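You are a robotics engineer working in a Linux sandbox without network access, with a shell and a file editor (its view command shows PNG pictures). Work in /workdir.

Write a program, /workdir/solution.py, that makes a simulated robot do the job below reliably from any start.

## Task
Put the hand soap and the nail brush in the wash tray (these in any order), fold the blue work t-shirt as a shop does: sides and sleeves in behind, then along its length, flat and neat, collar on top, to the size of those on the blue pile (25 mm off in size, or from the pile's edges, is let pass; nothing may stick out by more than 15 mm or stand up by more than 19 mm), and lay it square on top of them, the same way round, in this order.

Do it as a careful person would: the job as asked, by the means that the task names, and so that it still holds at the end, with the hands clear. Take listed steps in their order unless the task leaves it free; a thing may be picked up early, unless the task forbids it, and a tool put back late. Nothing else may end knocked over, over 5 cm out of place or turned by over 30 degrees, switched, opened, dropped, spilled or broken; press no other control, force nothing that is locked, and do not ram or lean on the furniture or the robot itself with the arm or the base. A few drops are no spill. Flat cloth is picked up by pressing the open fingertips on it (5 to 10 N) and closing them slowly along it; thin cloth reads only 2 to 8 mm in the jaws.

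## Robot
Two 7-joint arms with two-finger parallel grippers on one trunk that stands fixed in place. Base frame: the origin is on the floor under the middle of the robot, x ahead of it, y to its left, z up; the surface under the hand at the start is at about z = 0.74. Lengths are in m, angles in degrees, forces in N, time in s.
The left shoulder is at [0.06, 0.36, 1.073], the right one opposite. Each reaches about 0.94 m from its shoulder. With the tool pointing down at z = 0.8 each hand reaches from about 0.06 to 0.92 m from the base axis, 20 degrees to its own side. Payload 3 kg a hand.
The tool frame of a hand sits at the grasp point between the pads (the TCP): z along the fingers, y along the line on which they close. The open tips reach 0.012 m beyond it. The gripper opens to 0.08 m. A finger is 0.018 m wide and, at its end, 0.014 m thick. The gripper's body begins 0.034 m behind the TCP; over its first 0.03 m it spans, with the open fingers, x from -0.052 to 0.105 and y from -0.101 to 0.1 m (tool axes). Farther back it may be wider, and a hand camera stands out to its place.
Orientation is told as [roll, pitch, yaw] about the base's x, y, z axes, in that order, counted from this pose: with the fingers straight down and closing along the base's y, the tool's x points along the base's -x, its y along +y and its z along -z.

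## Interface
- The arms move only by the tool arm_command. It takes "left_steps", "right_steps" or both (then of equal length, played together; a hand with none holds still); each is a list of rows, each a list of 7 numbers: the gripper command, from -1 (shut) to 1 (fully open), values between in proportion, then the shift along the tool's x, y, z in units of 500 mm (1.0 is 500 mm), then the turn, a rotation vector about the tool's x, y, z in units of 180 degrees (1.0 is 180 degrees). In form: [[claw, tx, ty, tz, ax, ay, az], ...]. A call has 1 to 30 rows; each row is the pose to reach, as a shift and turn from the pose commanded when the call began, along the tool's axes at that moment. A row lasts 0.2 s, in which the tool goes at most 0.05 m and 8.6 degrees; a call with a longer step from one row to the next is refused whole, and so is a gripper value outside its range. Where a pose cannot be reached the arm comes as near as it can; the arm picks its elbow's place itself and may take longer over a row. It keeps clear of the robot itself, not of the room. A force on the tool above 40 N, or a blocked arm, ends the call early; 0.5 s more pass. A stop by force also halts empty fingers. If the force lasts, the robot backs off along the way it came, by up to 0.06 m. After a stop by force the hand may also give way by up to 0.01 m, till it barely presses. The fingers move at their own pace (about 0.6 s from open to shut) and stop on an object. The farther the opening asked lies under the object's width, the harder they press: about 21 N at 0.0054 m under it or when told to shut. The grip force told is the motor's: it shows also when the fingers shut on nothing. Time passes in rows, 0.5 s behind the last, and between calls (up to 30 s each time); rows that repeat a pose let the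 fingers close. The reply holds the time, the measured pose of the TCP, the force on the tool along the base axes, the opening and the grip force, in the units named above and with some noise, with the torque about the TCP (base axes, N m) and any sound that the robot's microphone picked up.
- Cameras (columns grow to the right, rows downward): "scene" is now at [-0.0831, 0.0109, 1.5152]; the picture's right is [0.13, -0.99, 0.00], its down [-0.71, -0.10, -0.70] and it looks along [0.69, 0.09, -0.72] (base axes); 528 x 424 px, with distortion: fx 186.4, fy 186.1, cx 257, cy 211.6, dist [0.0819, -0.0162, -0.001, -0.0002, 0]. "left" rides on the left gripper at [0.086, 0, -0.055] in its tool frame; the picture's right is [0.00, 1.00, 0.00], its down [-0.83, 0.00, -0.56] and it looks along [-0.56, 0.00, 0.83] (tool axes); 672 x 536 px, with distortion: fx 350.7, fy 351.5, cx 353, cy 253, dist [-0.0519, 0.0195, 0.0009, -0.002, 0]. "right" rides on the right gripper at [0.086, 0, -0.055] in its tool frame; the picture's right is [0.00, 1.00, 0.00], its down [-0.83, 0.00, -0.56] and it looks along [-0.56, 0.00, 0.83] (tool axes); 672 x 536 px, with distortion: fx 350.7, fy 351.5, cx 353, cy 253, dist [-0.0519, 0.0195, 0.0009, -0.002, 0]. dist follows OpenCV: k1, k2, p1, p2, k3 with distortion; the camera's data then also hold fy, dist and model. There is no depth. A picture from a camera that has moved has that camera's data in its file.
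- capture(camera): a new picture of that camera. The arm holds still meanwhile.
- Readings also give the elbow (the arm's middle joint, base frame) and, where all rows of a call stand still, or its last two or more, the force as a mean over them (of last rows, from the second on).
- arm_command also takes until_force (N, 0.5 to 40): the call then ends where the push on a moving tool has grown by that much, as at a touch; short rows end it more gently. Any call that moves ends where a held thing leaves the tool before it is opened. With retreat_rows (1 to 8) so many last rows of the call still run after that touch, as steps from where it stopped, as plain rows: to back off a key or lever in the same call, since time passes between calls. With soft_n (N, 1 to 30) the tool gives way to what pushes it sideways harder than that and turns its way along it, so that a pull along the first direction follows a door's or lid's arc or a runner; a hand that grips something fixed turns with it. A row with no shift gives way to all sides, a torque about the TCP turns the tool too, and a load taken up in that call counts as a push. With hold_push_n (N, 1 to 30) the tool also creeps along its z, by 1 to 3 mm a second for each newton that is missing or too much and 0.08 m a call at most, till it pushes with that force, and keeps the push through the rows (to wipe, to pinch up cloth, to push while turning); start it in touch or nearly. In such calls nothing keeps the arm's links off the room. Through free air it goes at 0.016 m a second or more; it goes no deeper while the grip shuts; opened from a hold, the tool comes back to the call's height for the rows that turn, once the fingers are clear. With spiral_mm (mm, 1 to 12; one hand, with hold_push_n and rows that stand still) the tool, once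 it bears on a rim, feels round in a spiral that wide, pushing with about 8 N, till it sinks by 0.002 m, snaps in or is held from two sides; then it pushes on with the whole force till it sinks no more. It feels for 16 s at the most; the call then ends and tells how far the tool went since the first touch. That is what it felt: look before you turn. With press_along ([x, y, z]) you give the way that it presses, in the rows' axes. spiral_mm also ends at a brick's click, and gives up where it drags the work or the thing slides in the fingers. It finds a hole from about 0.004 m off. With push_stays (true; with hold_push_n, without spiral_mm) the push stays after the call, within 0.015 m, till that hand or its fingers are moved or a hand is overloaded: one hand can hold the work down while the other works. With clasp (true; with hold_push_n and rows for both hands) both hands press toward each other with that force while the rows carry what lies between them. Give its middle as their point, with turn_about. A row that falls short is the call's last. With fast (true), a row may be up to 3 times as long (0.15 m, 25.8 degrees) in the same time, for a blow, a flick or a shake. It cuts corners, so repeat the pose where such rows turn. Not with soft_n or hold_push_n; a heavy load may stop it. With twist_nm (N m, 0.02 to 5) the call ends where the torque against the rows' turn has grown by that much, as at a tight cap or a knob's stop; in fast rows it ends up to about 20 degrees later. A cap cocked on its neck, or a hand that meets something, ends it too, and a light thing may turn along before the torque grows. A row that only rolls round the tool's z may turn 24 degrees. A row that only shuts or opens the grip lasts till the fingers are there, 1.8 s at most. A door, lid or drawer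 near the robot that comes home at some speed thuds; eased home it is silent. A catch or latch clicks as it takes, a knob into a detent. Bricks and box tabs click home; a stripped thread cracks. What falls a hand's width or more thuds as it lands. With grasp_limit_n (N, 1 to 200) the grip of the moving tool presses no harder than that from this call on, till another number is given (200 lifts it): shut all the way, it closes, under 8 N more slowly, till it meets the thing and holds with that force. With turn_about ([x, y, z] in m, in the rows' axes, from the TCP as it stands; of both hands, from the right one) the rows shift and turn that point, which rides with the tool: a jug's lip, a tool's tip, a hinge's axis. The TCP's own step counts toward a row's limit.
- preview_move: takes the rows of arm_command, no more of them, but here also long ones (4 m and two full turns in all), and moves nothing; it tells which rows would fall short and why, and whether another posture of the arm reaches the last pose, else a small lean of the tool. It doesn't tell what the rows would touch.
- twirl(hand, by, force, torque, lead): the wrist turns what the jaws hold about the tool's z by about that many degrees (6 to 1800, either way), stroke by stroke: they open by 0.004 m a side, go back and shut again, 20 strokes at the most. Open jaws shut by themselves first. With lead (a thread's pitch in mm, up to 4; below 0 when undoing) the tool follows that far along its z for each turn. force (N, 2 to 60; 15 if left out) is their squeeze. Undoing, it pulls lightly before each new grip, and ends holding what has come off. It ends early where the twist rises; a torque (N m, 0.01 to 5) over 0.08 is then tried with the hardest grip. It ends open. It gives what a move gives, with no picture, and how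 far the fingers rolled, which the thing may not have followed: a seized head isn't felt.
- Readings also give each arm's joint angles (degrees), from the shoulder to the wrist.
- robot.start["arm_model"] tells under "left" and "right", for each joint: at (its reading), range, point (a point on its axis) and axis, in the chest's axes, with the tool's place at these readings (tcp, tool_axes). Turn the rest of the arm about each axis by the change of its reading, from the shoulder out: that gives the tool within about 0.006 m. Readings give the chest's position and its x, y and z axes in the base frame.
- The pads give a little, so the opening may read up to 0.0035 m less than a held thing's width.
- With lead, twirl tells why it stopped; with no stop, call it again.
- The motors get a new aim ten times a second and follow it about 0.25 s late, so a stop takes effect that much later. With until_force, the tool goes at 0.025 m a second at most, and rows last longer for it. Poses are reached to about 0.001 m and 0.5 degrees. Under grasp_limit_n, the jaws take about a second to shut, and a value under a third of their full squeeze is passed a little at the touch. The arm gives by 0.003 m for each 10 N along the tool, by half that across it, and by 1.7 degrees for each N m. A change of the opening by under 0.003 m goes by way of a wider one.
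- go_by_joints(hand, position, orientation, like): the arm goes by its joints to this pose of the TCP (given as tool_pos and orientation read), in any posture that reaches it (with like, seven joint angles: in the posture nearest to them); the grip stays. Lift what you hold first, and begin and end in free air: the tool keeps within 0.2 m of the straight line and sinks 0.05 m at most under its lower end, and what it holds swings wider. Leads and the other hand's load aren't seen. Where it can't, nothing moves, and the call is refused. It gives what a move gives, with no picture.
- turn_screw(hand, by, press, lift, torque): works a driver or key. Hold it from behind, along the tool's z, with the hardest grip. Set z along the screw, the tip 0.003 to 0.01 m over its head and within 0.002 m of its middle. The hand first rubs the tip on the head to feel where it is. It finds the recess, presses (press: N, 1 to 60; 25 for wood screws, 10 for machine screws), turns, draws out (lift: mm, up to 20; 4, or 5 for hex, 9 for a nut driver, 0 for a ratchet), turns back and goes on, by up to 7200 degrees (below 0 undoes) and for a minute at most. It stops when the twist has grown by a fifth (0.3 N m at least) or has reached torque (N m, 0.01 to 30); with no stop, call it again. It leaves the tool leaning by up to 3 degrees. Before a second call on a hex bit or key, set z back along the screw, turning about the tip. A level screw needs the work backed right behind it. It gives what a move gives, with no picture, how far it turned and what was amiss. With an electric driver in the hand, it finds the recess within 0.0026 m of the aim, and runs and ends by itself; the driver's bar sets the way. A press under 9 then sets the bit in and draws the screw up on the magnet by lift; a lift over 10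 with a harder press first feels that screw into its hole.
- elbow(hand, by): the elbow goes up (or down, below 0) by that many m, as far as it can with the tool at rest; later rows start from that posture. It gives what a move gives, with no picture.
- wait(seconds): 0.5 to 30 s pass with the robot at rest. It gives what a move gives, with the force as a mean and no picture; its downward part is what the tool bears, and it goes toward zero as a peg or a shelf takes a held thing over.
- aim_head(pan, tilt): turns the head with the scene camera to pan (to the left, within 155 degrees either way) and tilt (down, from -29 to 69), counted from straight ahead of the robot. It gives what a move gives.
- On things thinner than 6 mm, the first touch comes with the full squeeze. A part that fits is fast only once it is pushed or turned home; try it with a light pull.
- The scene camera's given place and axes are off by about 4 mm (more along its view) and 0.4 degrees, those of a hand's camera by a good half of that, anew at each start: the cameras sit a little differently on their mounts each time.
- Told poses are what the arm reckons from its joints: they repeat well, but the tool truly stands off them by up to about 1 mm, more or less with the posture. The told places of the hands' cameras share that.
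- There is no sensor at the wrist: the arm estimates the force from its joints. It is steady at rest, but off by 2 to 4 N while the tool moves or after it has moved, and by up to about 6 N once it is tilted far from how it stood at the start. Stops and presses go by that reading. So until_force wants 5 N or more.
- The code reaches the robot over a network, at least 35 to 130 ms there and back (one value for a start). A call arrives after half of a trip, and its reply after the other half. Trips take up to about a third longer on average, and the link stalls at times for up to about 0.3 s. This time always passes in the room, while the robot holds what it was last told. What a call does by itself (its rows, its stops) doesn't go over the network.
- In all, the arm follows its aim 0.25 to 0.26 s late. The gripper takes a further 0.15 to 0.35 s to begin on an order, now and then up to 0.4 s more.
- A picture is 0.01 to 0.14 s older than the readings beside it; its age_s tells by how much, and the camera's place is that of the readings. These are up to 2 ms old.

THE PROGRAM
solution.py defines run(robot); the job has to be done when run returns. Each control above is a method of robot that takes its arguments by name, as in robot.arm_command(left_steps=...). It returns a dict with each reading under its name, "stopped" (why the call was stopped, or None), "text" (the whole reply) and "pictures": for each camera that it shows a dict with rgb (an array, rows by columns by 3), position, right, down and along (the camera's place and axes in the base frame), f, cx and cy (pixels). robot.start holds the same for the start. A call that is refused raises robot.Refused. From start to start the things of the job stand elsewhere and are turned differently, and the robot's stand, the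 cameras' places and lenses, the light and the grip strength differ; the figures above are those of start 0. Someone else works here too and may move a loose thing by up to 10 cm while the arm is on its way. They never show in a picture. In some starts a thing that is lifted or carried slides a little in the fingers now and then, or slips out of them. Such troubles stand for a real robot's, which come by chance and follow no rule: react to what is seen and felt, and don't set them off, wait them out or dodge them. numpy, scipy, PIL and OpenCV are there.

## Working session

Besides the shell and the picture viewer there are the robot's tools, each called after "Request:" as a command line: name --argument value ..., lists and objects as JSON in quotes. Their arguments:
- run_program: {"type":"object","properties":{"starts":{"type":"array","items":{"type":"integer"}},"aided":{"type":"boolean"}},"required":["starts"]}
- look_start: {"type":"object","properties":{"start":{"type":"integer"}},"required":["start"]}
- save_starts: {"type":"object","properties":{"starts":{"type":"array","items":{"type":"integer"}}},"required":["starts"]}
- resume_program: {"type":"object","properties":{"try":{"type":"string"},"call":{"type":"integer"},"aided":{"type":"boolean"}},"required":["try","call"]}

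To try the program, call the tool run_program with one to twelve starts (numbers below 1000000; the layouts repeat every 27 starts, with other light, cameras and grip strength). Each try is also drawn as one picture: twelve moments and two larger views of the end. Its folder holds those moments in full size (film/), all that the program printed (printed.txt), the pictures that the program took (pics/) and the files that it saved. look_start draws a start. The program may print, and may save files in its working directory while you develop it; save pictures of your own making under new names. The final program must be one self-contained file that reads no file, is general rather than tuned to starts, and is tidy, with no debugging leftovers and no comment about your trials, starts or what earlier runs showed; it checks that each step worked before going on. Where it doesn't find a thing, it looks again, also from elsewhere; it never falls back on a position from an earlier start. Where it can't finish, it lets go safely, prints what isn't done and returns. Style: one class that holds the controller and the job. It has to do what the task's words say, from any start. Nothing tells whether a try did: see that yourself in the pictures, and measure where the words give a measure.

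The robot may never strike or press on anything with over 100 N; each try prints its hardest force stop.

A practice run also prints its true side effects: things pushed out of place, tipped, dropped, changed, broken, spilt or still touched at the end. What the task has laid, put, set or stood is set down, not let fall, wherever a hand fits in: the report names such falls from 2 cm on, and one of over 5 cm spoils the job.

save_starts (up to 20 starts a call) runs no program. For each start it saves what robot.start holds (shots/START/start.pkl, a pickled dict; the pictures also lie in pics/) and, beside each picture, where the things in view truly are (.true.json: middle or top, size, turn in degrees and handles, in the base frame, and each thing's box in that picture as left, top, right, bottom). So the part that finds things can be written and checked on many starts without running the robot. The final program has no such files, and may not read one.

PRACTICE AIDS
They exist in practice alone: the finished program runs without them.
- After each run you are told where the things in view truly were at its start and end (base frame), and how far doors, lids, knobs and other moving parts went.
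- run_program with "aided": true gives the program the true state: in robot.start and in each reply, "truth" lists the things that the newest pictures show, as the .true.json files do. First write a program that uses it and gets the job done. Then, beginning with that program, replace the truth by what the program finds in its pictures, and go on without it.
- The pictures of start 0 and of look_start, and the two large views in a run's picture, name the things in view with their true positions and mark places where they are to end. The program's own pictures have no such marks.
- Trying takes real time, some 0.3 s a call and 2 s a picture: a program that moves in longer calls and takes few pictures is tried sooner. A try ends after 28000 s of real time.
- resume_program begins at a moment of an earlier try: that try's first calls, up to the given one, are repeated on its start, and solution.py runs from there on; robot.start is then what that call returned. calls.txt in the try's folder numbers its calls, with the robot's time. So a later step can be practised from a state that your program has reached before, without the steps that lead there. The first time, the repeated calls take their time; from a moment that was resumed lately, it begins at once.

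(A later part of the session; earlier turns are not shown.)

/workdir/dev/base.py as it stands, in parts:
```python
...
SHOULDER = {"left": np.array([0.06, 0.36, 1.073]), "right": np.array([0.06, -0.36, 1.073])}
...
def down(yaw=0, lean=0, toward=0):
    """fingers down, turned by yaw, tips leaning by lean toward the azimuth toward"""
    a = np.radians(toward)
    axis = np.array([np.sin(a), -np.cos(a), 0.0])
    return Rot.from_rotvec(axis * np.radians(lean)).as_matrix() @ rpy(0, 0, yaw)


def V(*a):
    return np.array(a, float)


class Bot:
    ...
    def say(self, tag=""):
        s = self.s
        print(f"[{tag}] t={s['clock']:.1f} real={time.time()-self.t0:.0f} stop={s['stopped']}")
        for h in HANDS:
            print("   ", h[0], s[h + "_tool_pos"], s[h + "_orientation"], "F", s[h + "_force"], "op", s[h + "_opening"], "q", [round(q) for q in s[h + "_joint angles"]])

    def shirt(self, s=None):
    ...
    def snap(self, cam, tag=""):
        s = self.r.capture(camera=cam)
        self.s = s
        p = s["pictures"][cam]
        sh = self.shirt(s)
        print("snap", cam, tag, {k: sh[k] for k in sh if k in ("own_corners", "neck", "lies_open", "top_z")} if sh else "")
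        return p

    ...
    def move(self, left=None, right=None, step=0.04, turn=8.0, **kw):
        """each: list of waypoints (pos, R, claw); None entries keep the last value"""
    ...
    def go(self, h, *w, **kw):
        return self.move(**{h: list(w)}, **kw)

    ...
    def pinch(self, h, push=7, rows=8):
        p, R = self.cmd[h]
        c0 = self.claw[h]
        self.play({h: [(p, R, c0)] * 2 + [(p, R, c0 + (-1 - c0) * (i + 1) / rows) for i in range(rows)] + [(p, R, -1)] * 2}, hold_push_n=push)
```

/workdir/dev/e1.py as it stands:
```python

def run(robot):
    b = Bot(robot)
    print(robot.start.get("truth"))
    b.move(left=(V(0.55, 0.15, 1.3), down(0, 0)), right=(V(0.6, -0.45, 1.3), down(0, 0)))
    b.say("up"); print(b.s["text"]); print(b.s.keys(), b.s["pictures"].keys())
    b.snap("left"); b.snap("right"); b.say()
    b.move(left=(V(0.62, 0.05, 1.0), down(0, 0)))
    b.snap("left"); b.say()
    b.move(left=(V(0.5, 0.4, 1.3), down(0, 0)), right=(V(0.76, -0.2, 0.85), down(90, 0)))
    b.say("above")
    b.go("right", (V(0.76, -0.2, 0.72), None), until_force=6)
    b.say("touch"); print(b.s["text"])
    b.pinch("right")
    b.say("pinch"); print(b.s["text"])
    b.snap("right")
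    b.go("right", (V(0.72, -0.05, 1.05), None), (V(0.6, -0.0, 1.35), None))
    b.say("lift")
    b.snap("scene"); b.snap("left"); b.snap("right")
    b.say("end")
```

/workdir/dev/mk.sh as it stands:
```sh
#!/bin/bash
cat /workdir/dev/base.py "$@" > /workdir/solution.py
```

Request:
run_program --starts '[0]' --aided true

```text
start 0: the program crashed; ended at 3 s after 3 calls; force stops 0; side effects: none; picture: runs/004_start0/film.png
truly, at the start (base frame, m): hand soap middle [0.604, -0.107, 0.752], turned -89.0 degrees; wash tray top [0.695, 0.33, 0.744], turned -90.0 degrees; nail brush middle [0.621, -0.206, 0.753], turned -115.0 degrees; blue work t-shirt middle [0.768, -0.025, 0.764], its own corners (two of the hem, then the upper outer ends) [[0.737, 0.151, 0.75], [0.764, 0.064, 0.741], [0.823, 0.102, 0.741], [0.798, 0.022, 0.784]], the middle of its top edge [0.762, 0.011, 0.776], 22% lying open; wash tray middle [0.695, 0.33, 0.751], turned -90.0 degrees; folded blue t-shirt middle [0.803, -0.542, 0.769], turned -97.0 degrees; folded blue t-shirt middle [0.807, -0.555, 0.749], turned -99.0 degrees
truly, at the end (base frame, m): hand soap middle [0.604, -0.107, 0.752], turned -89.0 degrees; wash tray top [0.695, 0.33, 0.744], turned -90.0 degrees; nail brush middle [0.621, -0.206, 0.753], turned -115.0 degrees; blue work t-shirt middle [0.768, -0.025, 0.764], its own corners (two of the hem, then the upper outer ends) [[0.737, 0.151, 0.75], [0.764, 0.064, 0.741], [0.823, 0.102, 0.741], [0.798, 0.022, 0.784]], the middle of its top edge [0.762, 0.011, 0.776], 22% lying open
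0.1501, 1.3002] [0.0, -0.2, 0.0] F [0.3, -0.5, 0.5] op 0.0799 q [10, -3, 13, 88, 0, 95, 23]
    r [0.6009, -0.4488, 1.2999] [0.0, 0.0, 0.0] F [-0.8, 0.1, 0.9] op 0.0799 q [-2, 1, -7, 84, 0, 96, -9]
clock: 3.0
left_tool_pos: [0.5498, 0.1501, 1.3002]
left_orientation: [0.0, -0.2, 0.0]
left_force: [0.3, -0.5, 0.5]
left_ft_torque: [0.16, -0.04, -0.01]
left_opening: 0.0799
left_grasp_force: 0.0
left_joint angles: [9.6, -2.6, 13.1, 87.7, 0.5, 94.7, 22.8]
left_elbow: [0.1221, 0.3299, 1.3919]
right_tool_pos: [0.6009, -0.4488, 1.2999]
right_orientation: [0.0, 0.0, 0.0]
right_force: [-0.8, 0.1, 0.9]
right_ft_torque: [-0.11, -0.23, -0.1]
right_opening: 0.0799
right_grasp_force: 0.0
right_joint angles: [-2.1, 0.6, -7.3, 83.9, 0.1, 95.5, -9.4]
right_elbow: [0.1449, -0.3739, 1.3881]
left joints allow a turn about the tool's z of: [230.0, -90.0]
right joints allow a turn about the tool's z of: [120.0, -190.0]
chest position: [-0.0002, -0.0001, 1.0728]
chest axes: [[1.0, -0.0001, 0.0], [0.0001, 1.0, 0.0], [0.0, 0.0, 1.0]]
head pan, tilt: [7.7, 45.7]
dict_keys(['stopped', 'text', 'clock', 'left_tool_pos', 'left_orientation', 'left_force', 'left_ft_torque', 'left_opening', 'left_grasp_force', 'left_joint angles', 'left_elbow', 'right_tool_pos', 'right_orientation', 'right_force', 'right_ft_torque', 'right_opening', 'right_grasp_force', 'right_joint angles', 'right_elbow', "left joints allow a turn about the tool's z of", "right joints allow a turn about the tool's z of", 'chest position', 'chest axes', 'head pan, tilt', 'truth', 'pictures']) dict_keys([])
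snap left  {'top_z': 0.812, 'own_corners': [[0.737, 0.151, 0.75], [0.764, 0.064, 0.741], [0.823, 0.102, 0.741], [0.798, 0.022, 0.784]], 'lies_open': 0.22, 'neck': [0.762, 0.011, 0.776]}
snap right  {'top_z': 0.812, 'own_corners': [[0.737, 0.151, 0.75], [0.764, 0.064, 0.741], [0.823, 0.102, 0.741], [0.798, 0.022, 0.784]], 'lies_open': 0.22, 'neck': [0.762, 0.011, 0.776]}
Traceback (most recent call last):
  File "solution.py", line 132, in run
    b.snap("left"); b.snap("right"); b.say()
                                     ~~~~~^^
  File "solution.py", line 45, in say
    print(f"[{tag}] t={s['clock']:.1f} real={time.time()-self.t0:.0f} stop={s['stopped']}")
                       ~^^^^^^^^^
KeyError: 'clock'
```

```bash
cd /workdir; python3 - <<'EOF'
s=open('dev/base.py').read()
s=s.replace("        self.s = s\n        p = s[\"pictures\"][cam]","        p = s[\"pictures\"][cam]")
open('dev/base.py','w').write(s)
EOF
sed -i 's/b.say("up"); print.*/b.say("up")/; s/print(robot.start.get("truth"))/pass/' dev/e1.py; dev/mk.sh dev/e1.py
```

```text
(no output)
```

Request:
run_program --starts '[0]' --aided true

```text
start 0: the program ran to its end; ended at 23 s after 13 calls; force stops 0; side effects: shop tee is still touched; picture: runs/005_start0/film.png
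truly, at the start (base frame, m): hand soap middle [0.604, -0.107, 0.752], turned -89.0 degrees; wash tray top [0.695, 0.33, 0.744], turned -90.0 degrees; nail brush middle [0.621, -0.206, 0.753], turned -115.0 degrees; blue work t-shirt middle [0.768, -0.025, 0.764], its own corners (two of the hem, then the upper outer ends) [[0.737, 0.151, 0.75], [0.764, 0.064, 0.741], [0.823, 0.102, 0.741], [0.798, 0.022, 0.784]], the middle of its top edge [0.762, 0.011, 0.776], 22% lying open; wash tray middle [0.695, 0.33, 0.751], turned -90.0 degrees; folded blue t-shirt middle [0.803, -0.542, 0.769], turned -97.0 degrees; folded blue t-shirt middle [0.807, -0.555, 0.749], turned -99.0 degrees
truly, at the end (base frame, m): hand soap middle [0.604, -0.107, 0.752], turned -89.0 degrees; wash tray top [0.695, 0.33, 0.744], turned -90.0 degrees; nail brush middle [0.621, -0.206, 0.753], turned -115.0 degrees; blue work t-shirt middle [0.622, 0.041, 1.143], its own corners (two of the hem, then the upper outer ends) [[0.547, 0.081, 0.956], [0.627, 0.018, 0.881], [0.653, 0.04, 0.939], [0.677, 0.095, 1.156]], the middle of its top edge [0.652, 0.108, 1.144], 7% lying open
anded pose now lies on the row's line, as far along as the tool got
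[pinch] t=17.9 real=77 stop=None
    l [0.5001, 0.3991, 1.3002] [0.0, -0.2, 0.0] F [-0.2, 0.0, -0.5] op 0.0799 q [-2, -19, -3, 105, -1, 94, -4]
    r [0.7608, -0.2005, 0.7585] [-0.2, 0.0, 90.0] F [-0.8, 1.4, 8.3] op 0.0133 q [7, 55, 7, 81, -9, 44, -72]
clock: 17.9
left_tool_pos: [0.5001, 0.3991, 1.3002]
left_orientation: [0.0, -0.2, 0.0]
left_force: [-0.2, 0.0, -0.5]
left_mean force: [-0.33, -0.13, -1.2]
left_ft_torque: [-0.03, -0.22, -0.02]
left_opening: 0.0799
left_grasp_force: 0.0
left_joint angles: [-1.7, -18.9, -2.7, 105.0, -0.9, 93.7, -4.2]
left_elbow: [0.0361, 0.363, 1.399]
right_tool_pos: [0.7608, -0.2005, 0.7585]
right_orientation: [-0.2, 0.0, 90.0]
right_force: [-0.8, 1.4, 8.3]
right_mean force: [-0.3, 0.28, 6.51]
right_ft_torque: [-0.21, 0.13, -0.01]
right_opening: 0.0133
right_grasp_force: 21.7
right_joint angles: [7.0, 55.3, 7.3, 81.4, -8.8, 43.7, -72.4]
right_elbow: [0.3631, -0.3119, 1.1851]
right joints allow a turn about the tool's z of: [220.0, -150.0]
chest position: [-0.0004, -0.0, 1.0728]
chest axes: [[1.0, 0.0, 0.0002], [0.0, 1.0, -0.0001], [-0.0002, 0.0001, 1.0]]
head pan, tilt: [7.7, 45.7]
snap right  {'top_z': 0.809, 'own_corners': [[0.732, 0.144, 0.754], [0.763, 0.061, 0.741], [0.825, 0.101, 0.741], [0.807, 0.01, 0.783]], 'lies_open': 0.21, 'neck': [0.77, 0.006, 0.778]}
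   !! short right [ 0.018 -0.008 -0.047] 0.2 
[lift] t=22.9 real=162 stop=None
    l [0.5003, 0.3989, 1.3002] [0.0, -0.1, 0.0] F [-0.3, 0.1, 0.6] op 0.0799 q [-2, -19, -3, 105, -1, 94, -4]
    r [0.6176, -0.0077, 1.3028] [-0.1, 0.1, 89.9] F [-0.1, 0.3, -2.2] op 0.0129 q [28, 38, 14, 27, -9, 115, -56]
snap scene  {'top_z': 1.333, 'own_corners': [[0.541, 0.083, 0.957], [0.624, 0.025, 0.88], [0.644, 0.044, 0.938], [0.675, 0.096, 1.156]], 'lies_open': 0.07, 'neck': [0.651, 0.109, 1.145]}
snap left  {'top_z': 1.334, 'own_corners': [[0.543, 0.083, 0.956], [0.623, 0.023, 0.88], [0.646, 0.042, 0.939], [0.676, 0.097, 1.157]], 'lies_open': 0.06, 'neck': [0.651, 0.109, 1.145]}
snap right  {'top_z': 1.334, 'own_corners': [[0.547, 0.082, 0.956], [0.626, 0.019, 0.88], [0.651, 0.04, 0.939], [0.676, 0.095, 1.156]], 'lies_open': 0.07, 'neck': [0.652, 0.108, 1.145]}
[end] t=22.9 real=174 stop=None
    l [0.5003, 0.3989, 1.3002] [0.0, -0.1, 0.0] F [-0.3, 0.1, 0.6] op 0.0799 q [-2, -19, -3, 105, -1, 94, -4]
    r [0.6176, -0.0077, 1.3028] [-0.1, 0.1, 89.9] F [-0.1, 0.3, -2.2] op 0.0129 q [28, 38, 14, 27, -9, 115, -56]
```

```bash
cd /workdir; d=$(ls -d runs/* | tail -1); ls -R $d | head -60; cat $d/calls.txt | cut -c1-200; cat $d/printed.txt | cut -c1-250
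```

```text
runs/005_start0:
calls.txt
film
film.png
pics
printed.txt
solution.py

runs/005_start0/film:
00_0s.png
01_0s.png
02_5s.png
03_5s.png
04_14s.png
05_14s.png
06_23s.png
07_23s.png
08_23s.png
09_23s.png
10_23s.png
11_23s.png

runs/005_start0/pics:
000_left.json
000_left.png
000_right.json
000_right.png
000_scene.json
000_scene.png
002_left.json
002_left.png
003_right.json
003_right.png
005_left.json
005_left.png
011_right.json
011_right.png
014_scene.json
014_scene.png
015_left.json
015_left.png
016_right.json
016_right.png
1 2.4 s arm_command
2 2.5 s capture
3 2.6 s capture
4 5.0 s arm_command
5 5.1 s capture
6 9.2 s arm_command
7 13.9 s arm_command
8 17.9 s arm_command
9 18.0 s capture
10 22.9 s arm_command
11 23.0 s capture
12 23.1 s capture
13 23.2 s capture
[up] t=2.4 real=2 stop=None
    l [0.5502, 0.1501, 1.3001] [0.0, -0.1, 0.0] F [0.3, 0.1, 0.6] op 0.0799 q [10, -2, 13, 88, 0, 95, 23]
    r [0.5994, -0.4498, 1.2998] [0.0, 0.0, 0.0] F [-0.4, 0.5, 0.2] op 0.0799 q [-2, 0, -7, 84, 0, 95, -10]
snap left  {'top_z': 0.812, 'own_corners': [[0.737, 0.151, 0.75], [0.764, 0.064, 0.741], [0.823, 0.102, 0.741], [0.798, 0.022, 0.784]], 'lies_open': 0.22, 'neck': [0.762, 0.011, 0.776]}
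snap right  {'top_z': 0.812, 'own_corners': [[0.737, 0.151, 0.75], [0.764, 0.064, 0.741], [0.823, 0.102, 0.741], [0.798, 0.022, 0.784]], 'lies_open': 0.22, 'neck': [0.762, 0.011, 0.776]}
[] t=2.4 real=4 stop=None
    l [0.5502, 0.1501, 1.3001] [0.0, -0.1, 0.0] F [0.3, 0.1, 0.6] op 0.0799 q [10, -2, 13, 88, 0, 95, 23]
    r [0.5994, -0.4498, 1.2998] [0.0, 0.0, 0.0] F [-0.4, 0.5, 0.2] op 0.0799 q [-2, 0, -7, 84, 0, 95, -10]
snap left  {'top_z': 0.812, 'own_corners': [[0.737, 0.151, 0.75], [0.764, 0.064, 0.741], [0.823, 0.102, 0.741], [0.798, 0.022, 0.784]], 'lies_open': 0.22, 'neck': [0.762, 0.011, 0.776]}
[] t=5.0 real=7 stop=None
    l [0.6198, 0.0497, 1.0006] [0.0, -0.1, 0.0] F [1.6, -1.2, 2.0] op 0.0799 q [15, 20, 15, 103, -6, 58, 33]
    r [0.5991, -0.4495, 1.3001] [0.0, 0.0, 0.0] F [-1.2, 0.2, 0.2] op 0.0799 q [-2, 0, -7, 84, 0, 95, -10]
[above] t=9.2 real=10 stop=None
    l [0.5003, 0.3988, 1.3002] [0.1, -0.2, 0.0] F [0.6, -1.0, -0.4] op 0.0799 q [-2, -19, -3, 105, -1, 94, -4]
    r [0.7605, -0.2011, 0.8498] [-0.2, 0.1, 90.0] F [0.2, 1.2, -0.5] op 0.0799 q [6, 45, 8, 85, -8, 50, -73]
[touch] t=13.9 real=29 stop=stopped in row 4 (right hand): the force on the tool changed by as much as was asked; the commanded pose now lies on the row's line, as far along as the tool got
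    l [0.5001, 0.399, 1.3002] [0.0, -0.2, 0.0] F [-0.7, -0.4, -0.6] op 0.0799 q [-2, -19, -3, 105, -1, 94, -4]
    r [0.7604, -0.2002, 0.7599] [-0.1, 0.0, 90.0] F [0.8, -0.7, 3.1] op 0.0799 q [7, 55, 7, 82, -9, 44, -72]
clock: 13.9
left_tool_pos: [0.5001, 0.399, 1.3002]
left_orientation: [0.0, -0.2, 0.0]
left_force: [-0.7, -0.4, -0.6]
left_ft_torque: [-0.09, -0.09, -0.02]
left_opening: 0.0799
left_grasp_force: 0.0
left_joint angles: [-1.7, -18.9, -2.7, 105.0, -0.9, 93.7, -4.2]
left_elbow: [0.0361, 0.363, 1.399]
right_tool_pos: [0.7604, -0.2002, 0.7599]
right_orientation: [-0.1, 0.0, 90.0]
right_force: [0.8, -0.7, 3.1]
right_ft_torque: [-0.11, 0.0, -0.09]
right_opening: 0.0799
right_grasp_force: 0.0
right_joint angles: [7.0, 55.1, 7.3, 81.5, -8.7, 43.9, -72.5]
right_elbow: [0.3621, -0.3119, 1.1871]
right joints allow a turn about the tool's z of: [220.0, -150.0]
chest position: [-0.0004, -0.0001, 1.0728]
chest axes: [[1.0, 0.0, 0.0002], [0.0, 1.0, 0.0], [-0.0002, 0.0, 1.0]]
head pan, tilt: [7.7, 45.7]
stopped in row 4 (right hand): the force on the tool changed by as much as was asked; the commanded pose now lies on the row's line, as far along as the tool got
[pinch] t=17.9 real=77 stop=None
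    l [0.5001, 0.3991, 1.3002] [0.0, -0.2, 0.0] F [-0.2, 0.0, -0.5] op 0.0799 q [-2, -19, -3, 105, -1, 94, -4]
    r [0.7608, -0.2005, 0.7585] [-0.2, 0.0, 90.0] F [-0.8, 1.4, 8.3] op 0.0133 q [7, 55, 7, 81, -9, 44, -72]
clock: 17.9
left_tool_pos: [0.5001, 0.3991, 1.3002]
left_orientation: [0.0, -0.2, 0.0]
left_force: [-0.2, 0.0, -0.5]
left_mean force: [-0.33, -0.13, -1.2]
left_ft_torque: [-0.03, -0.22, -0.02]
left_opening: 0.0799
left_grasp_force: 0.0
left_joint angles: [-1.7, -18.9, -2.7, 105.0, -0.9, 93.7, -4.2]
left_elbow: [0.0361, 0.363, 1.399]
right_tool_pos: [0.7608, -0.2005, 0.7585]
right_orientation: [-0.2, 0.0, 90.0]
right_force: [-0.8, 1.4, 8.3]
right_mean force: [-0.3, 0.28, 6.51]
right_ft_torque: [-0.21, 0.13, -0.01]
right_opening: 0.0133
right_grasp_force: 21.7
right_joint angles: [7.0, 55.3, 7.3, 81.4, -8.8, 43.7, -72.4]
right_elbow: [0.3631, -0.3119, 1.1851]
right joints allow a turn about the tool's z of: [220.0, -150.0]
chest position: [-0.0004, -0.0, 1.0728]
chest axes: [[1.0, 0.0, 0.0002], [0.0, 1.0, -0.0001], [-0.0002, 0.0001, 1.0]]
head pan, tilt: [7.7, 45.7]
snap right  {'top_z': 0.809, 'own_corners': [[0.732, 0.144, 0.754], [0.763, 0.061, 0.741], [0.825, 0.101, 0.741], [0.807, 0.01, 0.783]], 'lies_open': 0.21, 'neck': [0.77, 0.006, 0.778]}
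   !! short right [ 0.018 -0.008 -0.047] 0.2 
[lift] t=22.9 real=162 stop=None
    l [0.5003, 0.3989, 1.3002] [0.0, -0.1, 0.0] F [-0.3, 0.1, 0.6] op 0.0799 q [-2, -19, -3, 105, -1, 94, -4]
    r [0.6176, -0.0077, 1.3028] [-0.1, 0.1, 89.9] F [-0.1, 0.3, -2.2] op 0.0129 q [28, 38, 14, 27, -9, 115, -56]
snap scene  {'top_z': 1.333, 'own_corners': [[0.541, 0.083, 0.957], [0.624, 0.025, 0.88], [0.644, 0.044, 0.938], [0.675, 0.096, 1.156]], 'lies_open': 0.07, 'neck': [0.651, 0.109, 1.145]}
snap left  {'top_z': 1.334, 'own_corners': [[0.543, 0.083, 0.956], [0.623, 0.023, 0.88], [0.646, 0.042, 0.939], [0.676, 0.097, 1.157]], 'lies_open': 0.06, 'neck': [0.651, 0.109, 1.145]}
snap right  {'top_z': 1.334, 'own_corners': [[0.547, 0.082, 0.956], [0.626, 0.019, 0.88], [0.651, 0.04, 0.939], [0.676, 0.095, 1.156]], 'lies_open': 0.07, 'neck': [0.652, 0.108, 1.145]}
[end] t=22.9 real=174 stop=None
    l [0.5003, 0.3989, 1.3002] [0.0, -0.1, 0.0] F [-0.3, 0.1, 0.6] op 0.0799 q [-2, -19, -3, 105, -1, 94, -4]
    r [0.6176, -0.0077, 1.3028] [-0.1, 0.1, 89.9] F [-0.1, 0.3, -2.2] op 0.0129 q [28, 38, 14, 27, -9, 115, -56]
```

```bash
cd /workdir; cat > dev/mont.py <<'EOF'
import sys,cv2,numpy as np,os
# usage: mont.py out cols height files...
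out,cols,H=sys.argv[1],int(sys.argv[2]),int(sys.argv[3])
ims=[]
for f in sys.argv[4:]:
    crop=None
    if ':' in f:
        f,c=f.split(':'); crop=[int(v) for v in c.split(',')]
    im=cv2.imread(f)
    if crop: im=im[crop[1]:crop[3],crop[0]:crop[2]]
    im=cv2.resize(im,(int(im.shape[1]*H/im.shape[0]),H),interpolation=cv2.INTER_AREA if H<im.shape[0] else cv2.INTER_CUBIC)
    cv2.putText(im,os.path.basename(f)[:-4],(4,16),0,0.55,(0,255,255),1,cv2.LINE_AA)
    ims.append(im)
W=max(i.shape[1] for i in ims)
ims=[np.pad(i,((0,0),(0,W-i.shape[1]),(0,0))) for i in ims]
while len(ims)%cols: ims.append(np.zeros_like(ims[0]))
cv2.imwrite(out,np.vstack([np.hstack(ims[i:i+cols]) for i in range(0,len(ims),cols)]))
EOF
p=runs/005_start0/pics; python3 dev/mont.py tmp/m.png 3 536 $p/002_left.png $p/003_right.png $p/005_left.png $p/011_right.png $p/014_scene.png $p/016_right.png
```

```text
(no output)
```

View /workdir/tmp/m.png

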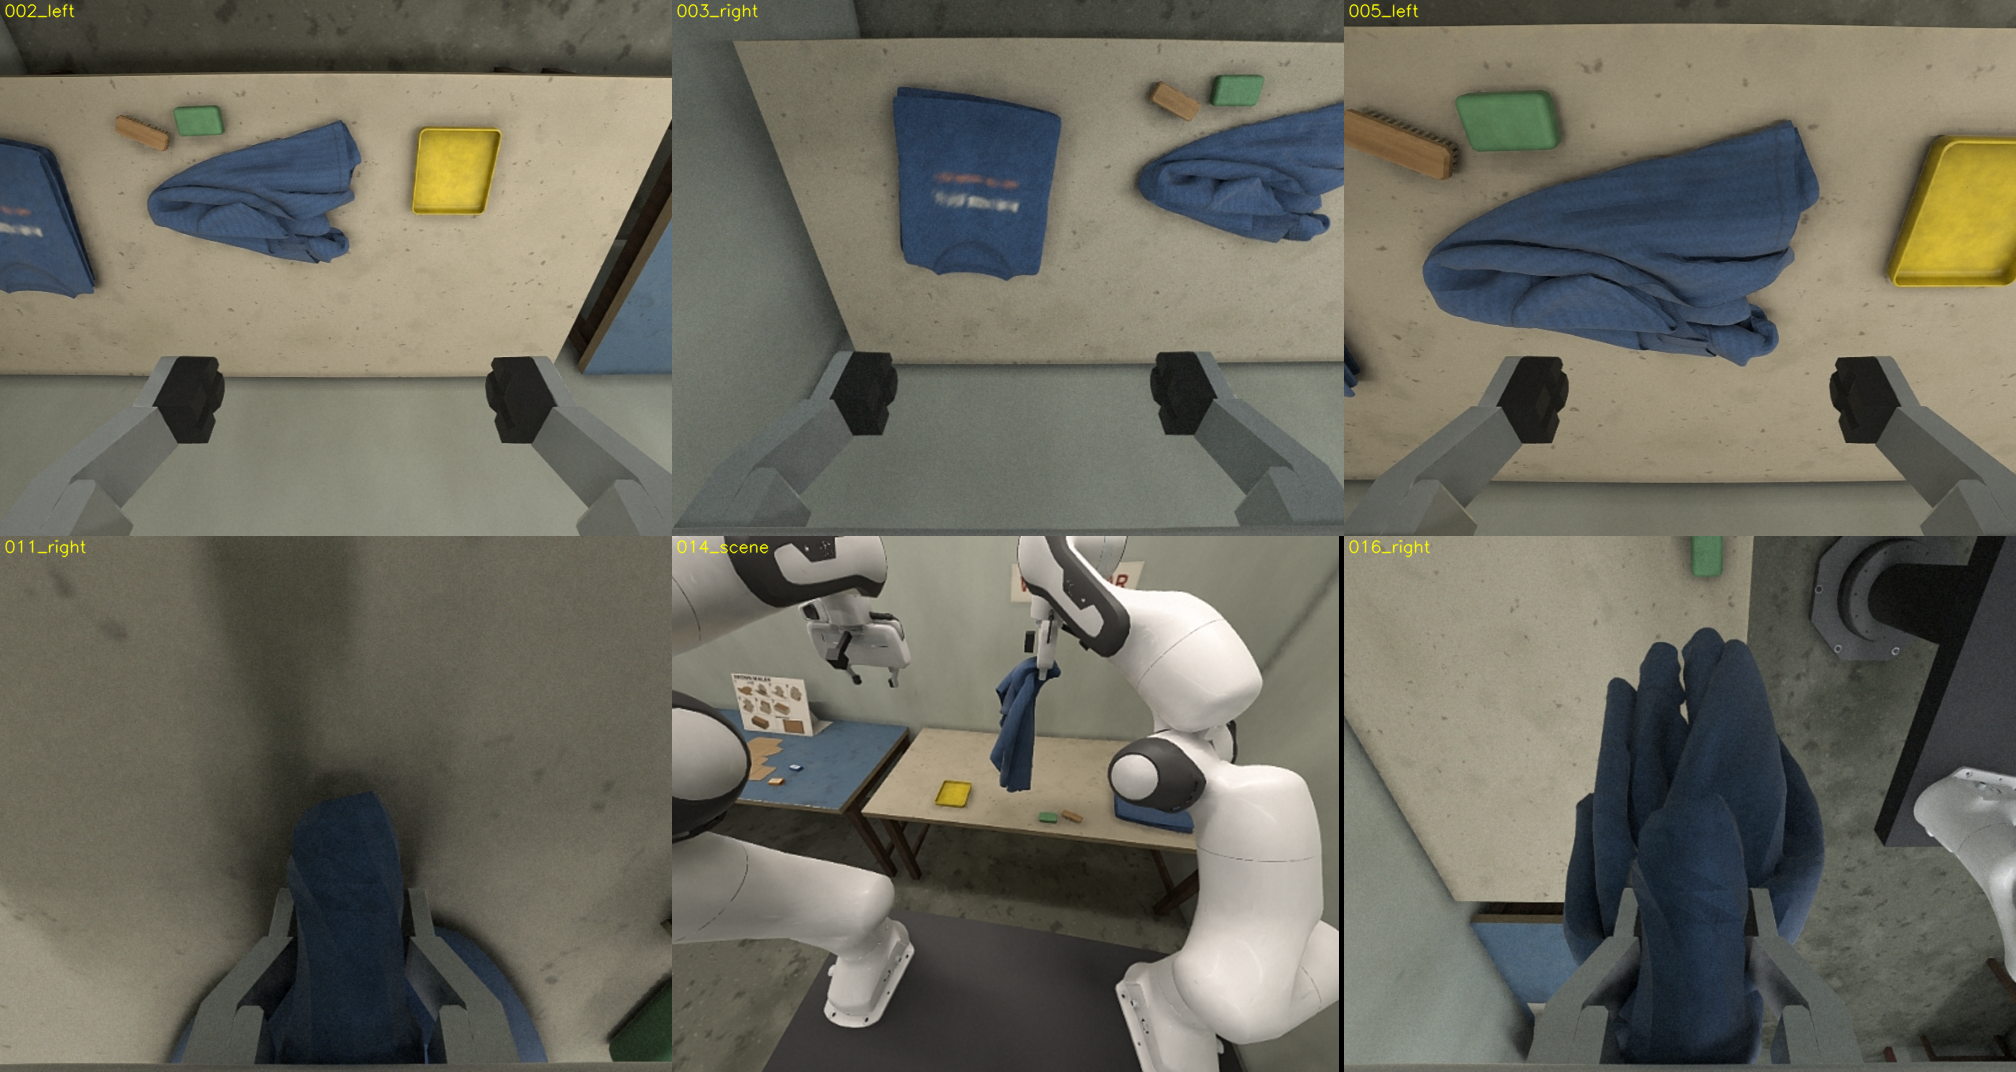

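View /workdir/runs/005_start0/film.png

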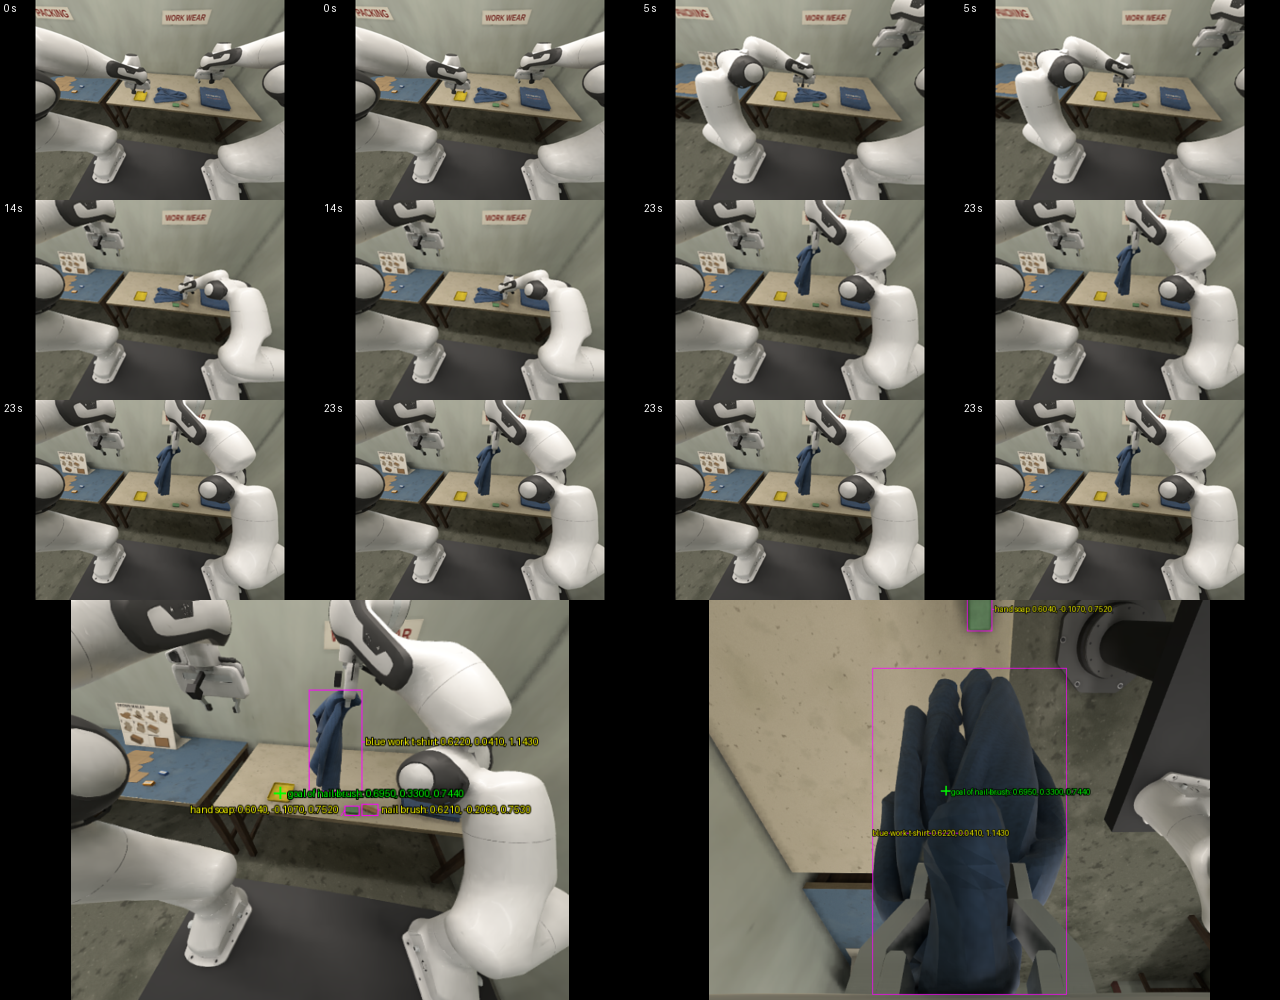

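```bash
cd /workdir; cat > dev/vis.py <<'EOF'
import json,cv2,numpy as np,sys
def load(f):
    c=json.load(open(f[:-4]+'.json'))
    c={k:(np.array(v) if isinstance(v,list) else v) for k,v in c.items()}
    c['rgb']=cv2.imread(f)[:,:,::-1].copy()
    return c
def project(c,P):
    d=np.asarray(P,float)-c['position']
    z=d@c['along']; x=d@c['right']/z; y=d@c['down']/z
    k1,k2,p1,p2,k3=c['dist']; r=x*x+y*y
    rr=np.minimum(r,4)
    g=1+k1*rr+k2*rr*rr+k3*rr**3
    u=c['f']*(x*g+2*p1*x*y+p2*(r+2*x*x))+c['cx']; v=c['fy']*(y*g+p1*(r+2*y*y)+2*p2*x*y)+c['cy']
    bad=(z<0.01)|(r>4)
    return np.stack([np.where(bad,-1e4,u),np.where(bad,-1e4,v)],-1)
def ray(c,uv):
    K=np.array([[c['f'],0,c['cx']],[0,c['fy'],c['cy']],[0,0,1]])
    n=cv2.undistortPoints(np.array(uv,float).reshape(-1,1,2),K,np.array(c['dist'],float)).reshape(-1,2)
    return n[:,:1]*c['right']+n[:,1:]*c['down']+c['along']
def onz(c,uv,z):
    d=ray(c,uv); return c['position']+d*((z-c['position'][2])/d[:,2])[:,None]
def ortho(c,z=0.745,x=(0.4,1.3),y=(-0.8,0.6),res=0.002,grid=True,gain=1.0):
    X,Y=np.meshgrid(np.arange(x[1],x[0],-res),np.arange(y[1],y[0],-res),indexing='ij')
    uv=project(c,np.stack([X,Y,np.full_like(X,z)],-1)).astype(np.float32)
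    im=cv2.remap(c['rgb'],uv[...,0],uv[...,1],cv2.INTER_CUBIC)
    im=np.clip(im*float(gain),0,255).astype(np.uint8)
    if grid:
        for gx in np.arange(np.ceil(x[0]*10)/10,x[1],0.1):
            for gy in np.arange(np.ceil(y[0]*10)/10,y[1],0.1):
                cv2.drawMarker(im,(int(round((y[1]-gy)/res)),int(round((x[1]-gx)/res))),(255,255,255),cv2.MARKER_CROSS,5)
            cv2.putText(im,f'{gx:.1f}',(0,int((x[1]-gx)/res)+4),0,0.4,(255,0,0))
        for gy in np.arange(np.ceil(y[0]*10)/10,y[1],0.1):
            cv2.putText(im,f'{gy:.1f}',(int((y[1]-gy)/res)-12,im.shape[0]-3),0,0.4,(255,0,0))
    return im
def save(f,im): cv2.imwrite(f,im[:,:,::-1])
EOF
python3 - <<'EOF'
import sys; sys.path.insert(0,'dev')
from vis import *
p='runs/005_start0/pics/'
a=ortho(load(p+'002_left.png'),0.74,(0.4,1.45),(-0.3,0.8))
b=ortho(load(p+'003_right.png'),0.74,(0.4,1.45),(-1.05,-0.1))
c=ortho(load(p+'005_left.png'),0.76,(0.55,0.95),(-0.3,0.225),0.0005,gain=1.7)
save('tmp/m.png',np.vstack([np.pad(np.hstack([a,b]),((0,0),(0,c.shape[1]-a.shape[1]-b.shape[1]),(0,0))),c]))
EOF
```

```text
(no output)
```

View /workdir/tmp/m.png

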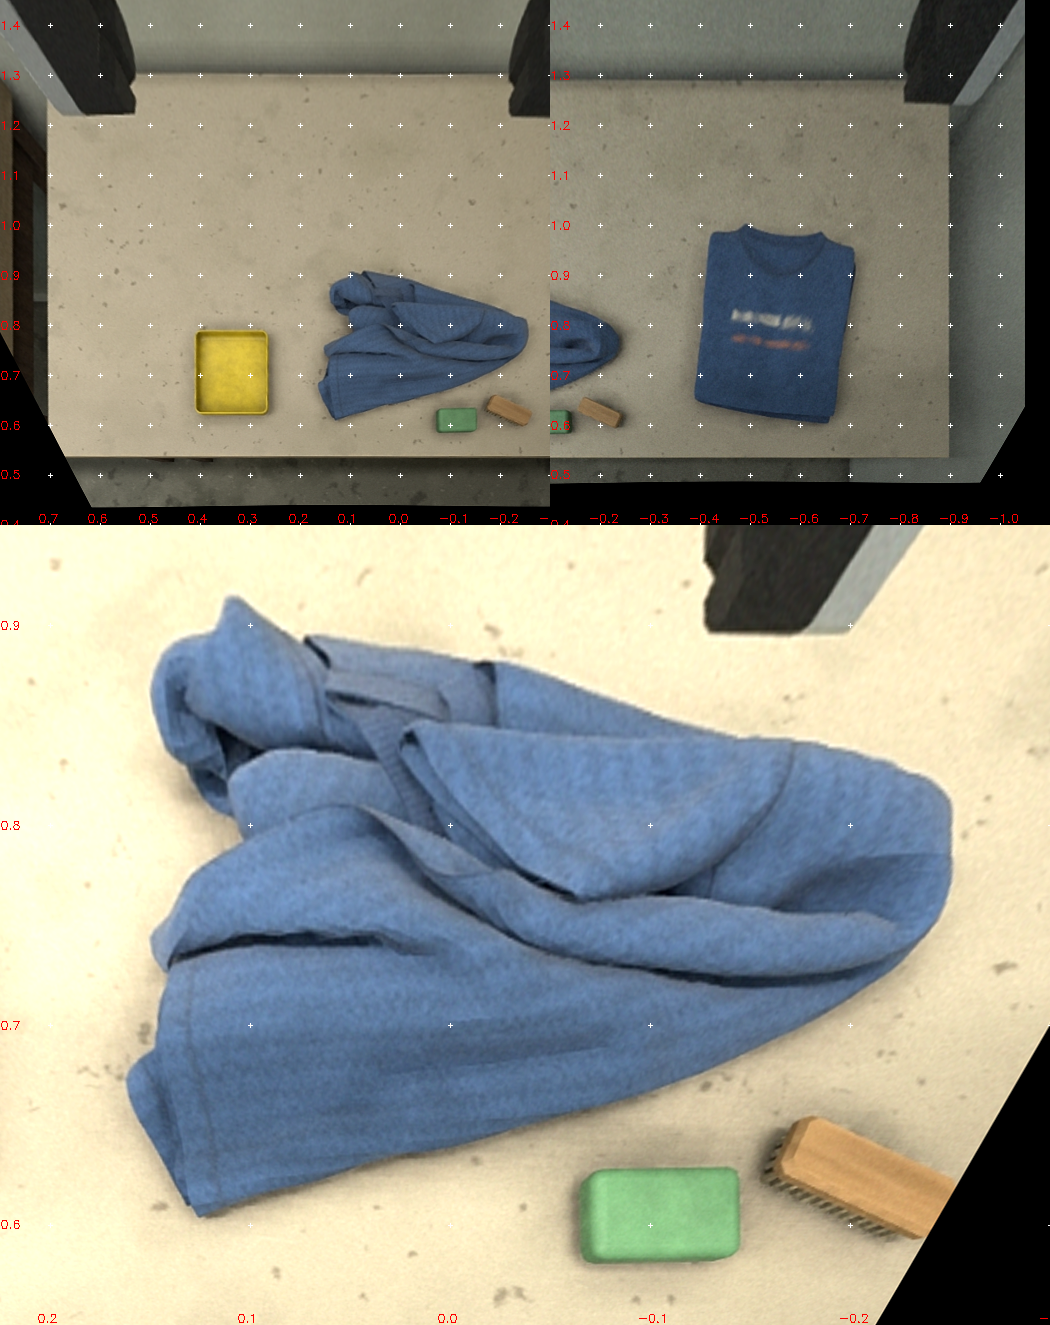

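```bash
cd /workdir; cat >> dev/base.py <<'EOF'

    def grab(self, h, p, R, claw=1.0, push=7, above=0.05, rows=6, other=None):
        """come down on cloth at p (z = top of the cloth) and pinch it"""
        p = np.array(p, float)
        self.move(**{h: [(p + V(0, 0, above + 0.012), R, claw), (p + V(0, 0, 0.016), R, claw)]}, **(other or {}))
        self.pinch(h, push, rows)
        self.say("pinched " + h)


def slack(h, p, R):
    d = SHOULDER[h] - (np.array(p) - 0.207 * R[:, 2])
    a = d @ R[:, 2]
    return 0.7194 - np.hypot(a, np.sqrt(d @ d - a * a) - 0.088)


def azim(h, p):
    d = np.array(p) - SHOULDER[h]
    return np.degrees(np.arctan2(d[1], d[0]))


def fit(h, p, yaw=0, margin=0.012, least=0):
    """the least lean that reaches p"""
    for lean in range(least, 90):
        R = down(yaw, lean, azim(h, p))
        if slack(h, p, R) > margin:
            return R
    best = max(range(least, 110), key=lambda l: slack(h, p, down(yaw, l, azim(h, p))))
    return down(yaw, best, azim(h, p))
EOF
python3 - <<'EOF'
import pickle
d={}
for s in range(29):
    p=pickle.load(open(f'shots/{s}/start.pkl','rb'))
    d[s]=tuple(round(v,3) for v in p['left_tool_pos'][:2]+p['right_tool_pos'][:2])
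open('dev/which.py','w').write(f"""
STARTS = {d}
def which(robot):
    v = np.array(list(robot.start['left_tool_pos'][:2]) + list(robot.start['right_tool_pos'][:2]))
    return min(STARTS, key=lambda s: np.abs(np.array(STARTS[s]) - v).sum())
""")
print(d[0],d[27],d[1],d[28])
EOF
cat > dev/e2.py <<'EOF'

def ea(b):
    b.move(left=(V(0.72, 0.2, 0.9), down(0)), right=(V(0.45, -0.45, 1.2), down(0)))
    b.grab("left", V(0.745, 0.135, 0.745), down(0), claw=0.4)
    b.snap("left")
    b.go("left", (V(0.72, 0.12, 1.1), down(0, 20)), (V(0.55, 0.05, 1.45), down(0, 60, -30)), (V(0.4, 0.05, 1.5), down(0, 60, -40)), step=0.05)
    b.say("hang")
    b.snap("scene")
    b.go("right", (V(0.4, -0.5, 1.05), down(90, 50, 90)), step=0.05)
    b.snap("scene"); b.snap("right"); b.say("end")


def ec(b):
    b.move(left=(V(0.65, 0.35, 0.95), down(0)), right=(V(0.75, -0.05, 0.9), down(27, 18, 27)))
    b.grab("right", V(0.805, 0.0, 0.775), down(27, 20, 27), claw=0.3, push=5)
    b.snap("right")
    b.go("right", (V(0.78, -0.08, 0.88), None), (V(0.75, -0.2, 0.92), down(0, 0)))
    b.snap("left")
    c = V(*b.shirt()["own_corners"][0]); print(c)
    b.grab("left", V(c[0] + 0.008, c[1] - 0.016, 0.745), down(0), claw=0.4)
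    b.snap("left")
    b.move(left=[(V(0.7, 0.2, 1.0), down(0)), (V(0.6, 0.27, 1.3), down(0, 20))], right=[(V(0.7, -0.2, 1.1), down(0)), (V(0.6, -0.27, 1.42), down(0, 30))], step=0.05)
    b.say("up")
    b.snap("scene")
    b.move(left=[(V(0.6, 0.32, 1.3), None)], right=[(V(0.6, -0.32, 1.42), None)], until_force=7)
    b.say("stretch")
    b.snap("scene"); b.snap("left"); b.snap("right")


def eb(b):
    b.move(left=(V(0.695, 0.397, 0.85), down(0), 0.0), right=(V(0.6, -0.5, 1.25), down(0)))
    b.snap("right")
    b.go("left", (V(0.695, 0.397, 0.76), None, 0.0), (None, None, -1), (None, None, -1), (None, None, -1))
    b.say("rim")
    b.go("left", (V(0.695, 0.397, 0.78), None), until_force=15)
    b.say("lift")
    if not b.s["stopped"]:
        b.go("left", (V(0.695, 0.6, 0.78), None), (V(0.695, 0.6, 0.761), None))
    b.say("moved")
    b.go("left", (None, None, 0.0), (None, None, 0.0), (V(0.695, 0.6, 0.9), None), (V(0.6, 0.5, 1.1), None, 1))
    b.snap("left")
    b.go("right", (V(0.56, -0.5, 0.9), down(0), -1), (V(0.56, -0.5, 0.762), down(0), -1))
    b.go("right", (V(0.68, -0.5, 0.762), down(0), -1), until_force=15)
    b.say("push")
    b.go("right", (V(0.6, -0.5, 0.8), down(0), 1), (V(0.6, -0.5, 1.25), down(0), 1))
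    b.snap("right")


def run(robot):
    b = Bot(robot)
    {0: ea, 1: ec, 2: eb}[which(robot)](b)
    print("real", time.time() - b.t0)
EOF
dev/mk.sh dev/which.py dev/e2.py
```

```text
(0.465, 0.245, 0.623, -0.306) (0.638, 0.283, 0.506, -0.253) (0.617, 0.253, 0.526, -0.303) (0.526, 0.168, 0.618, -0.226)
```

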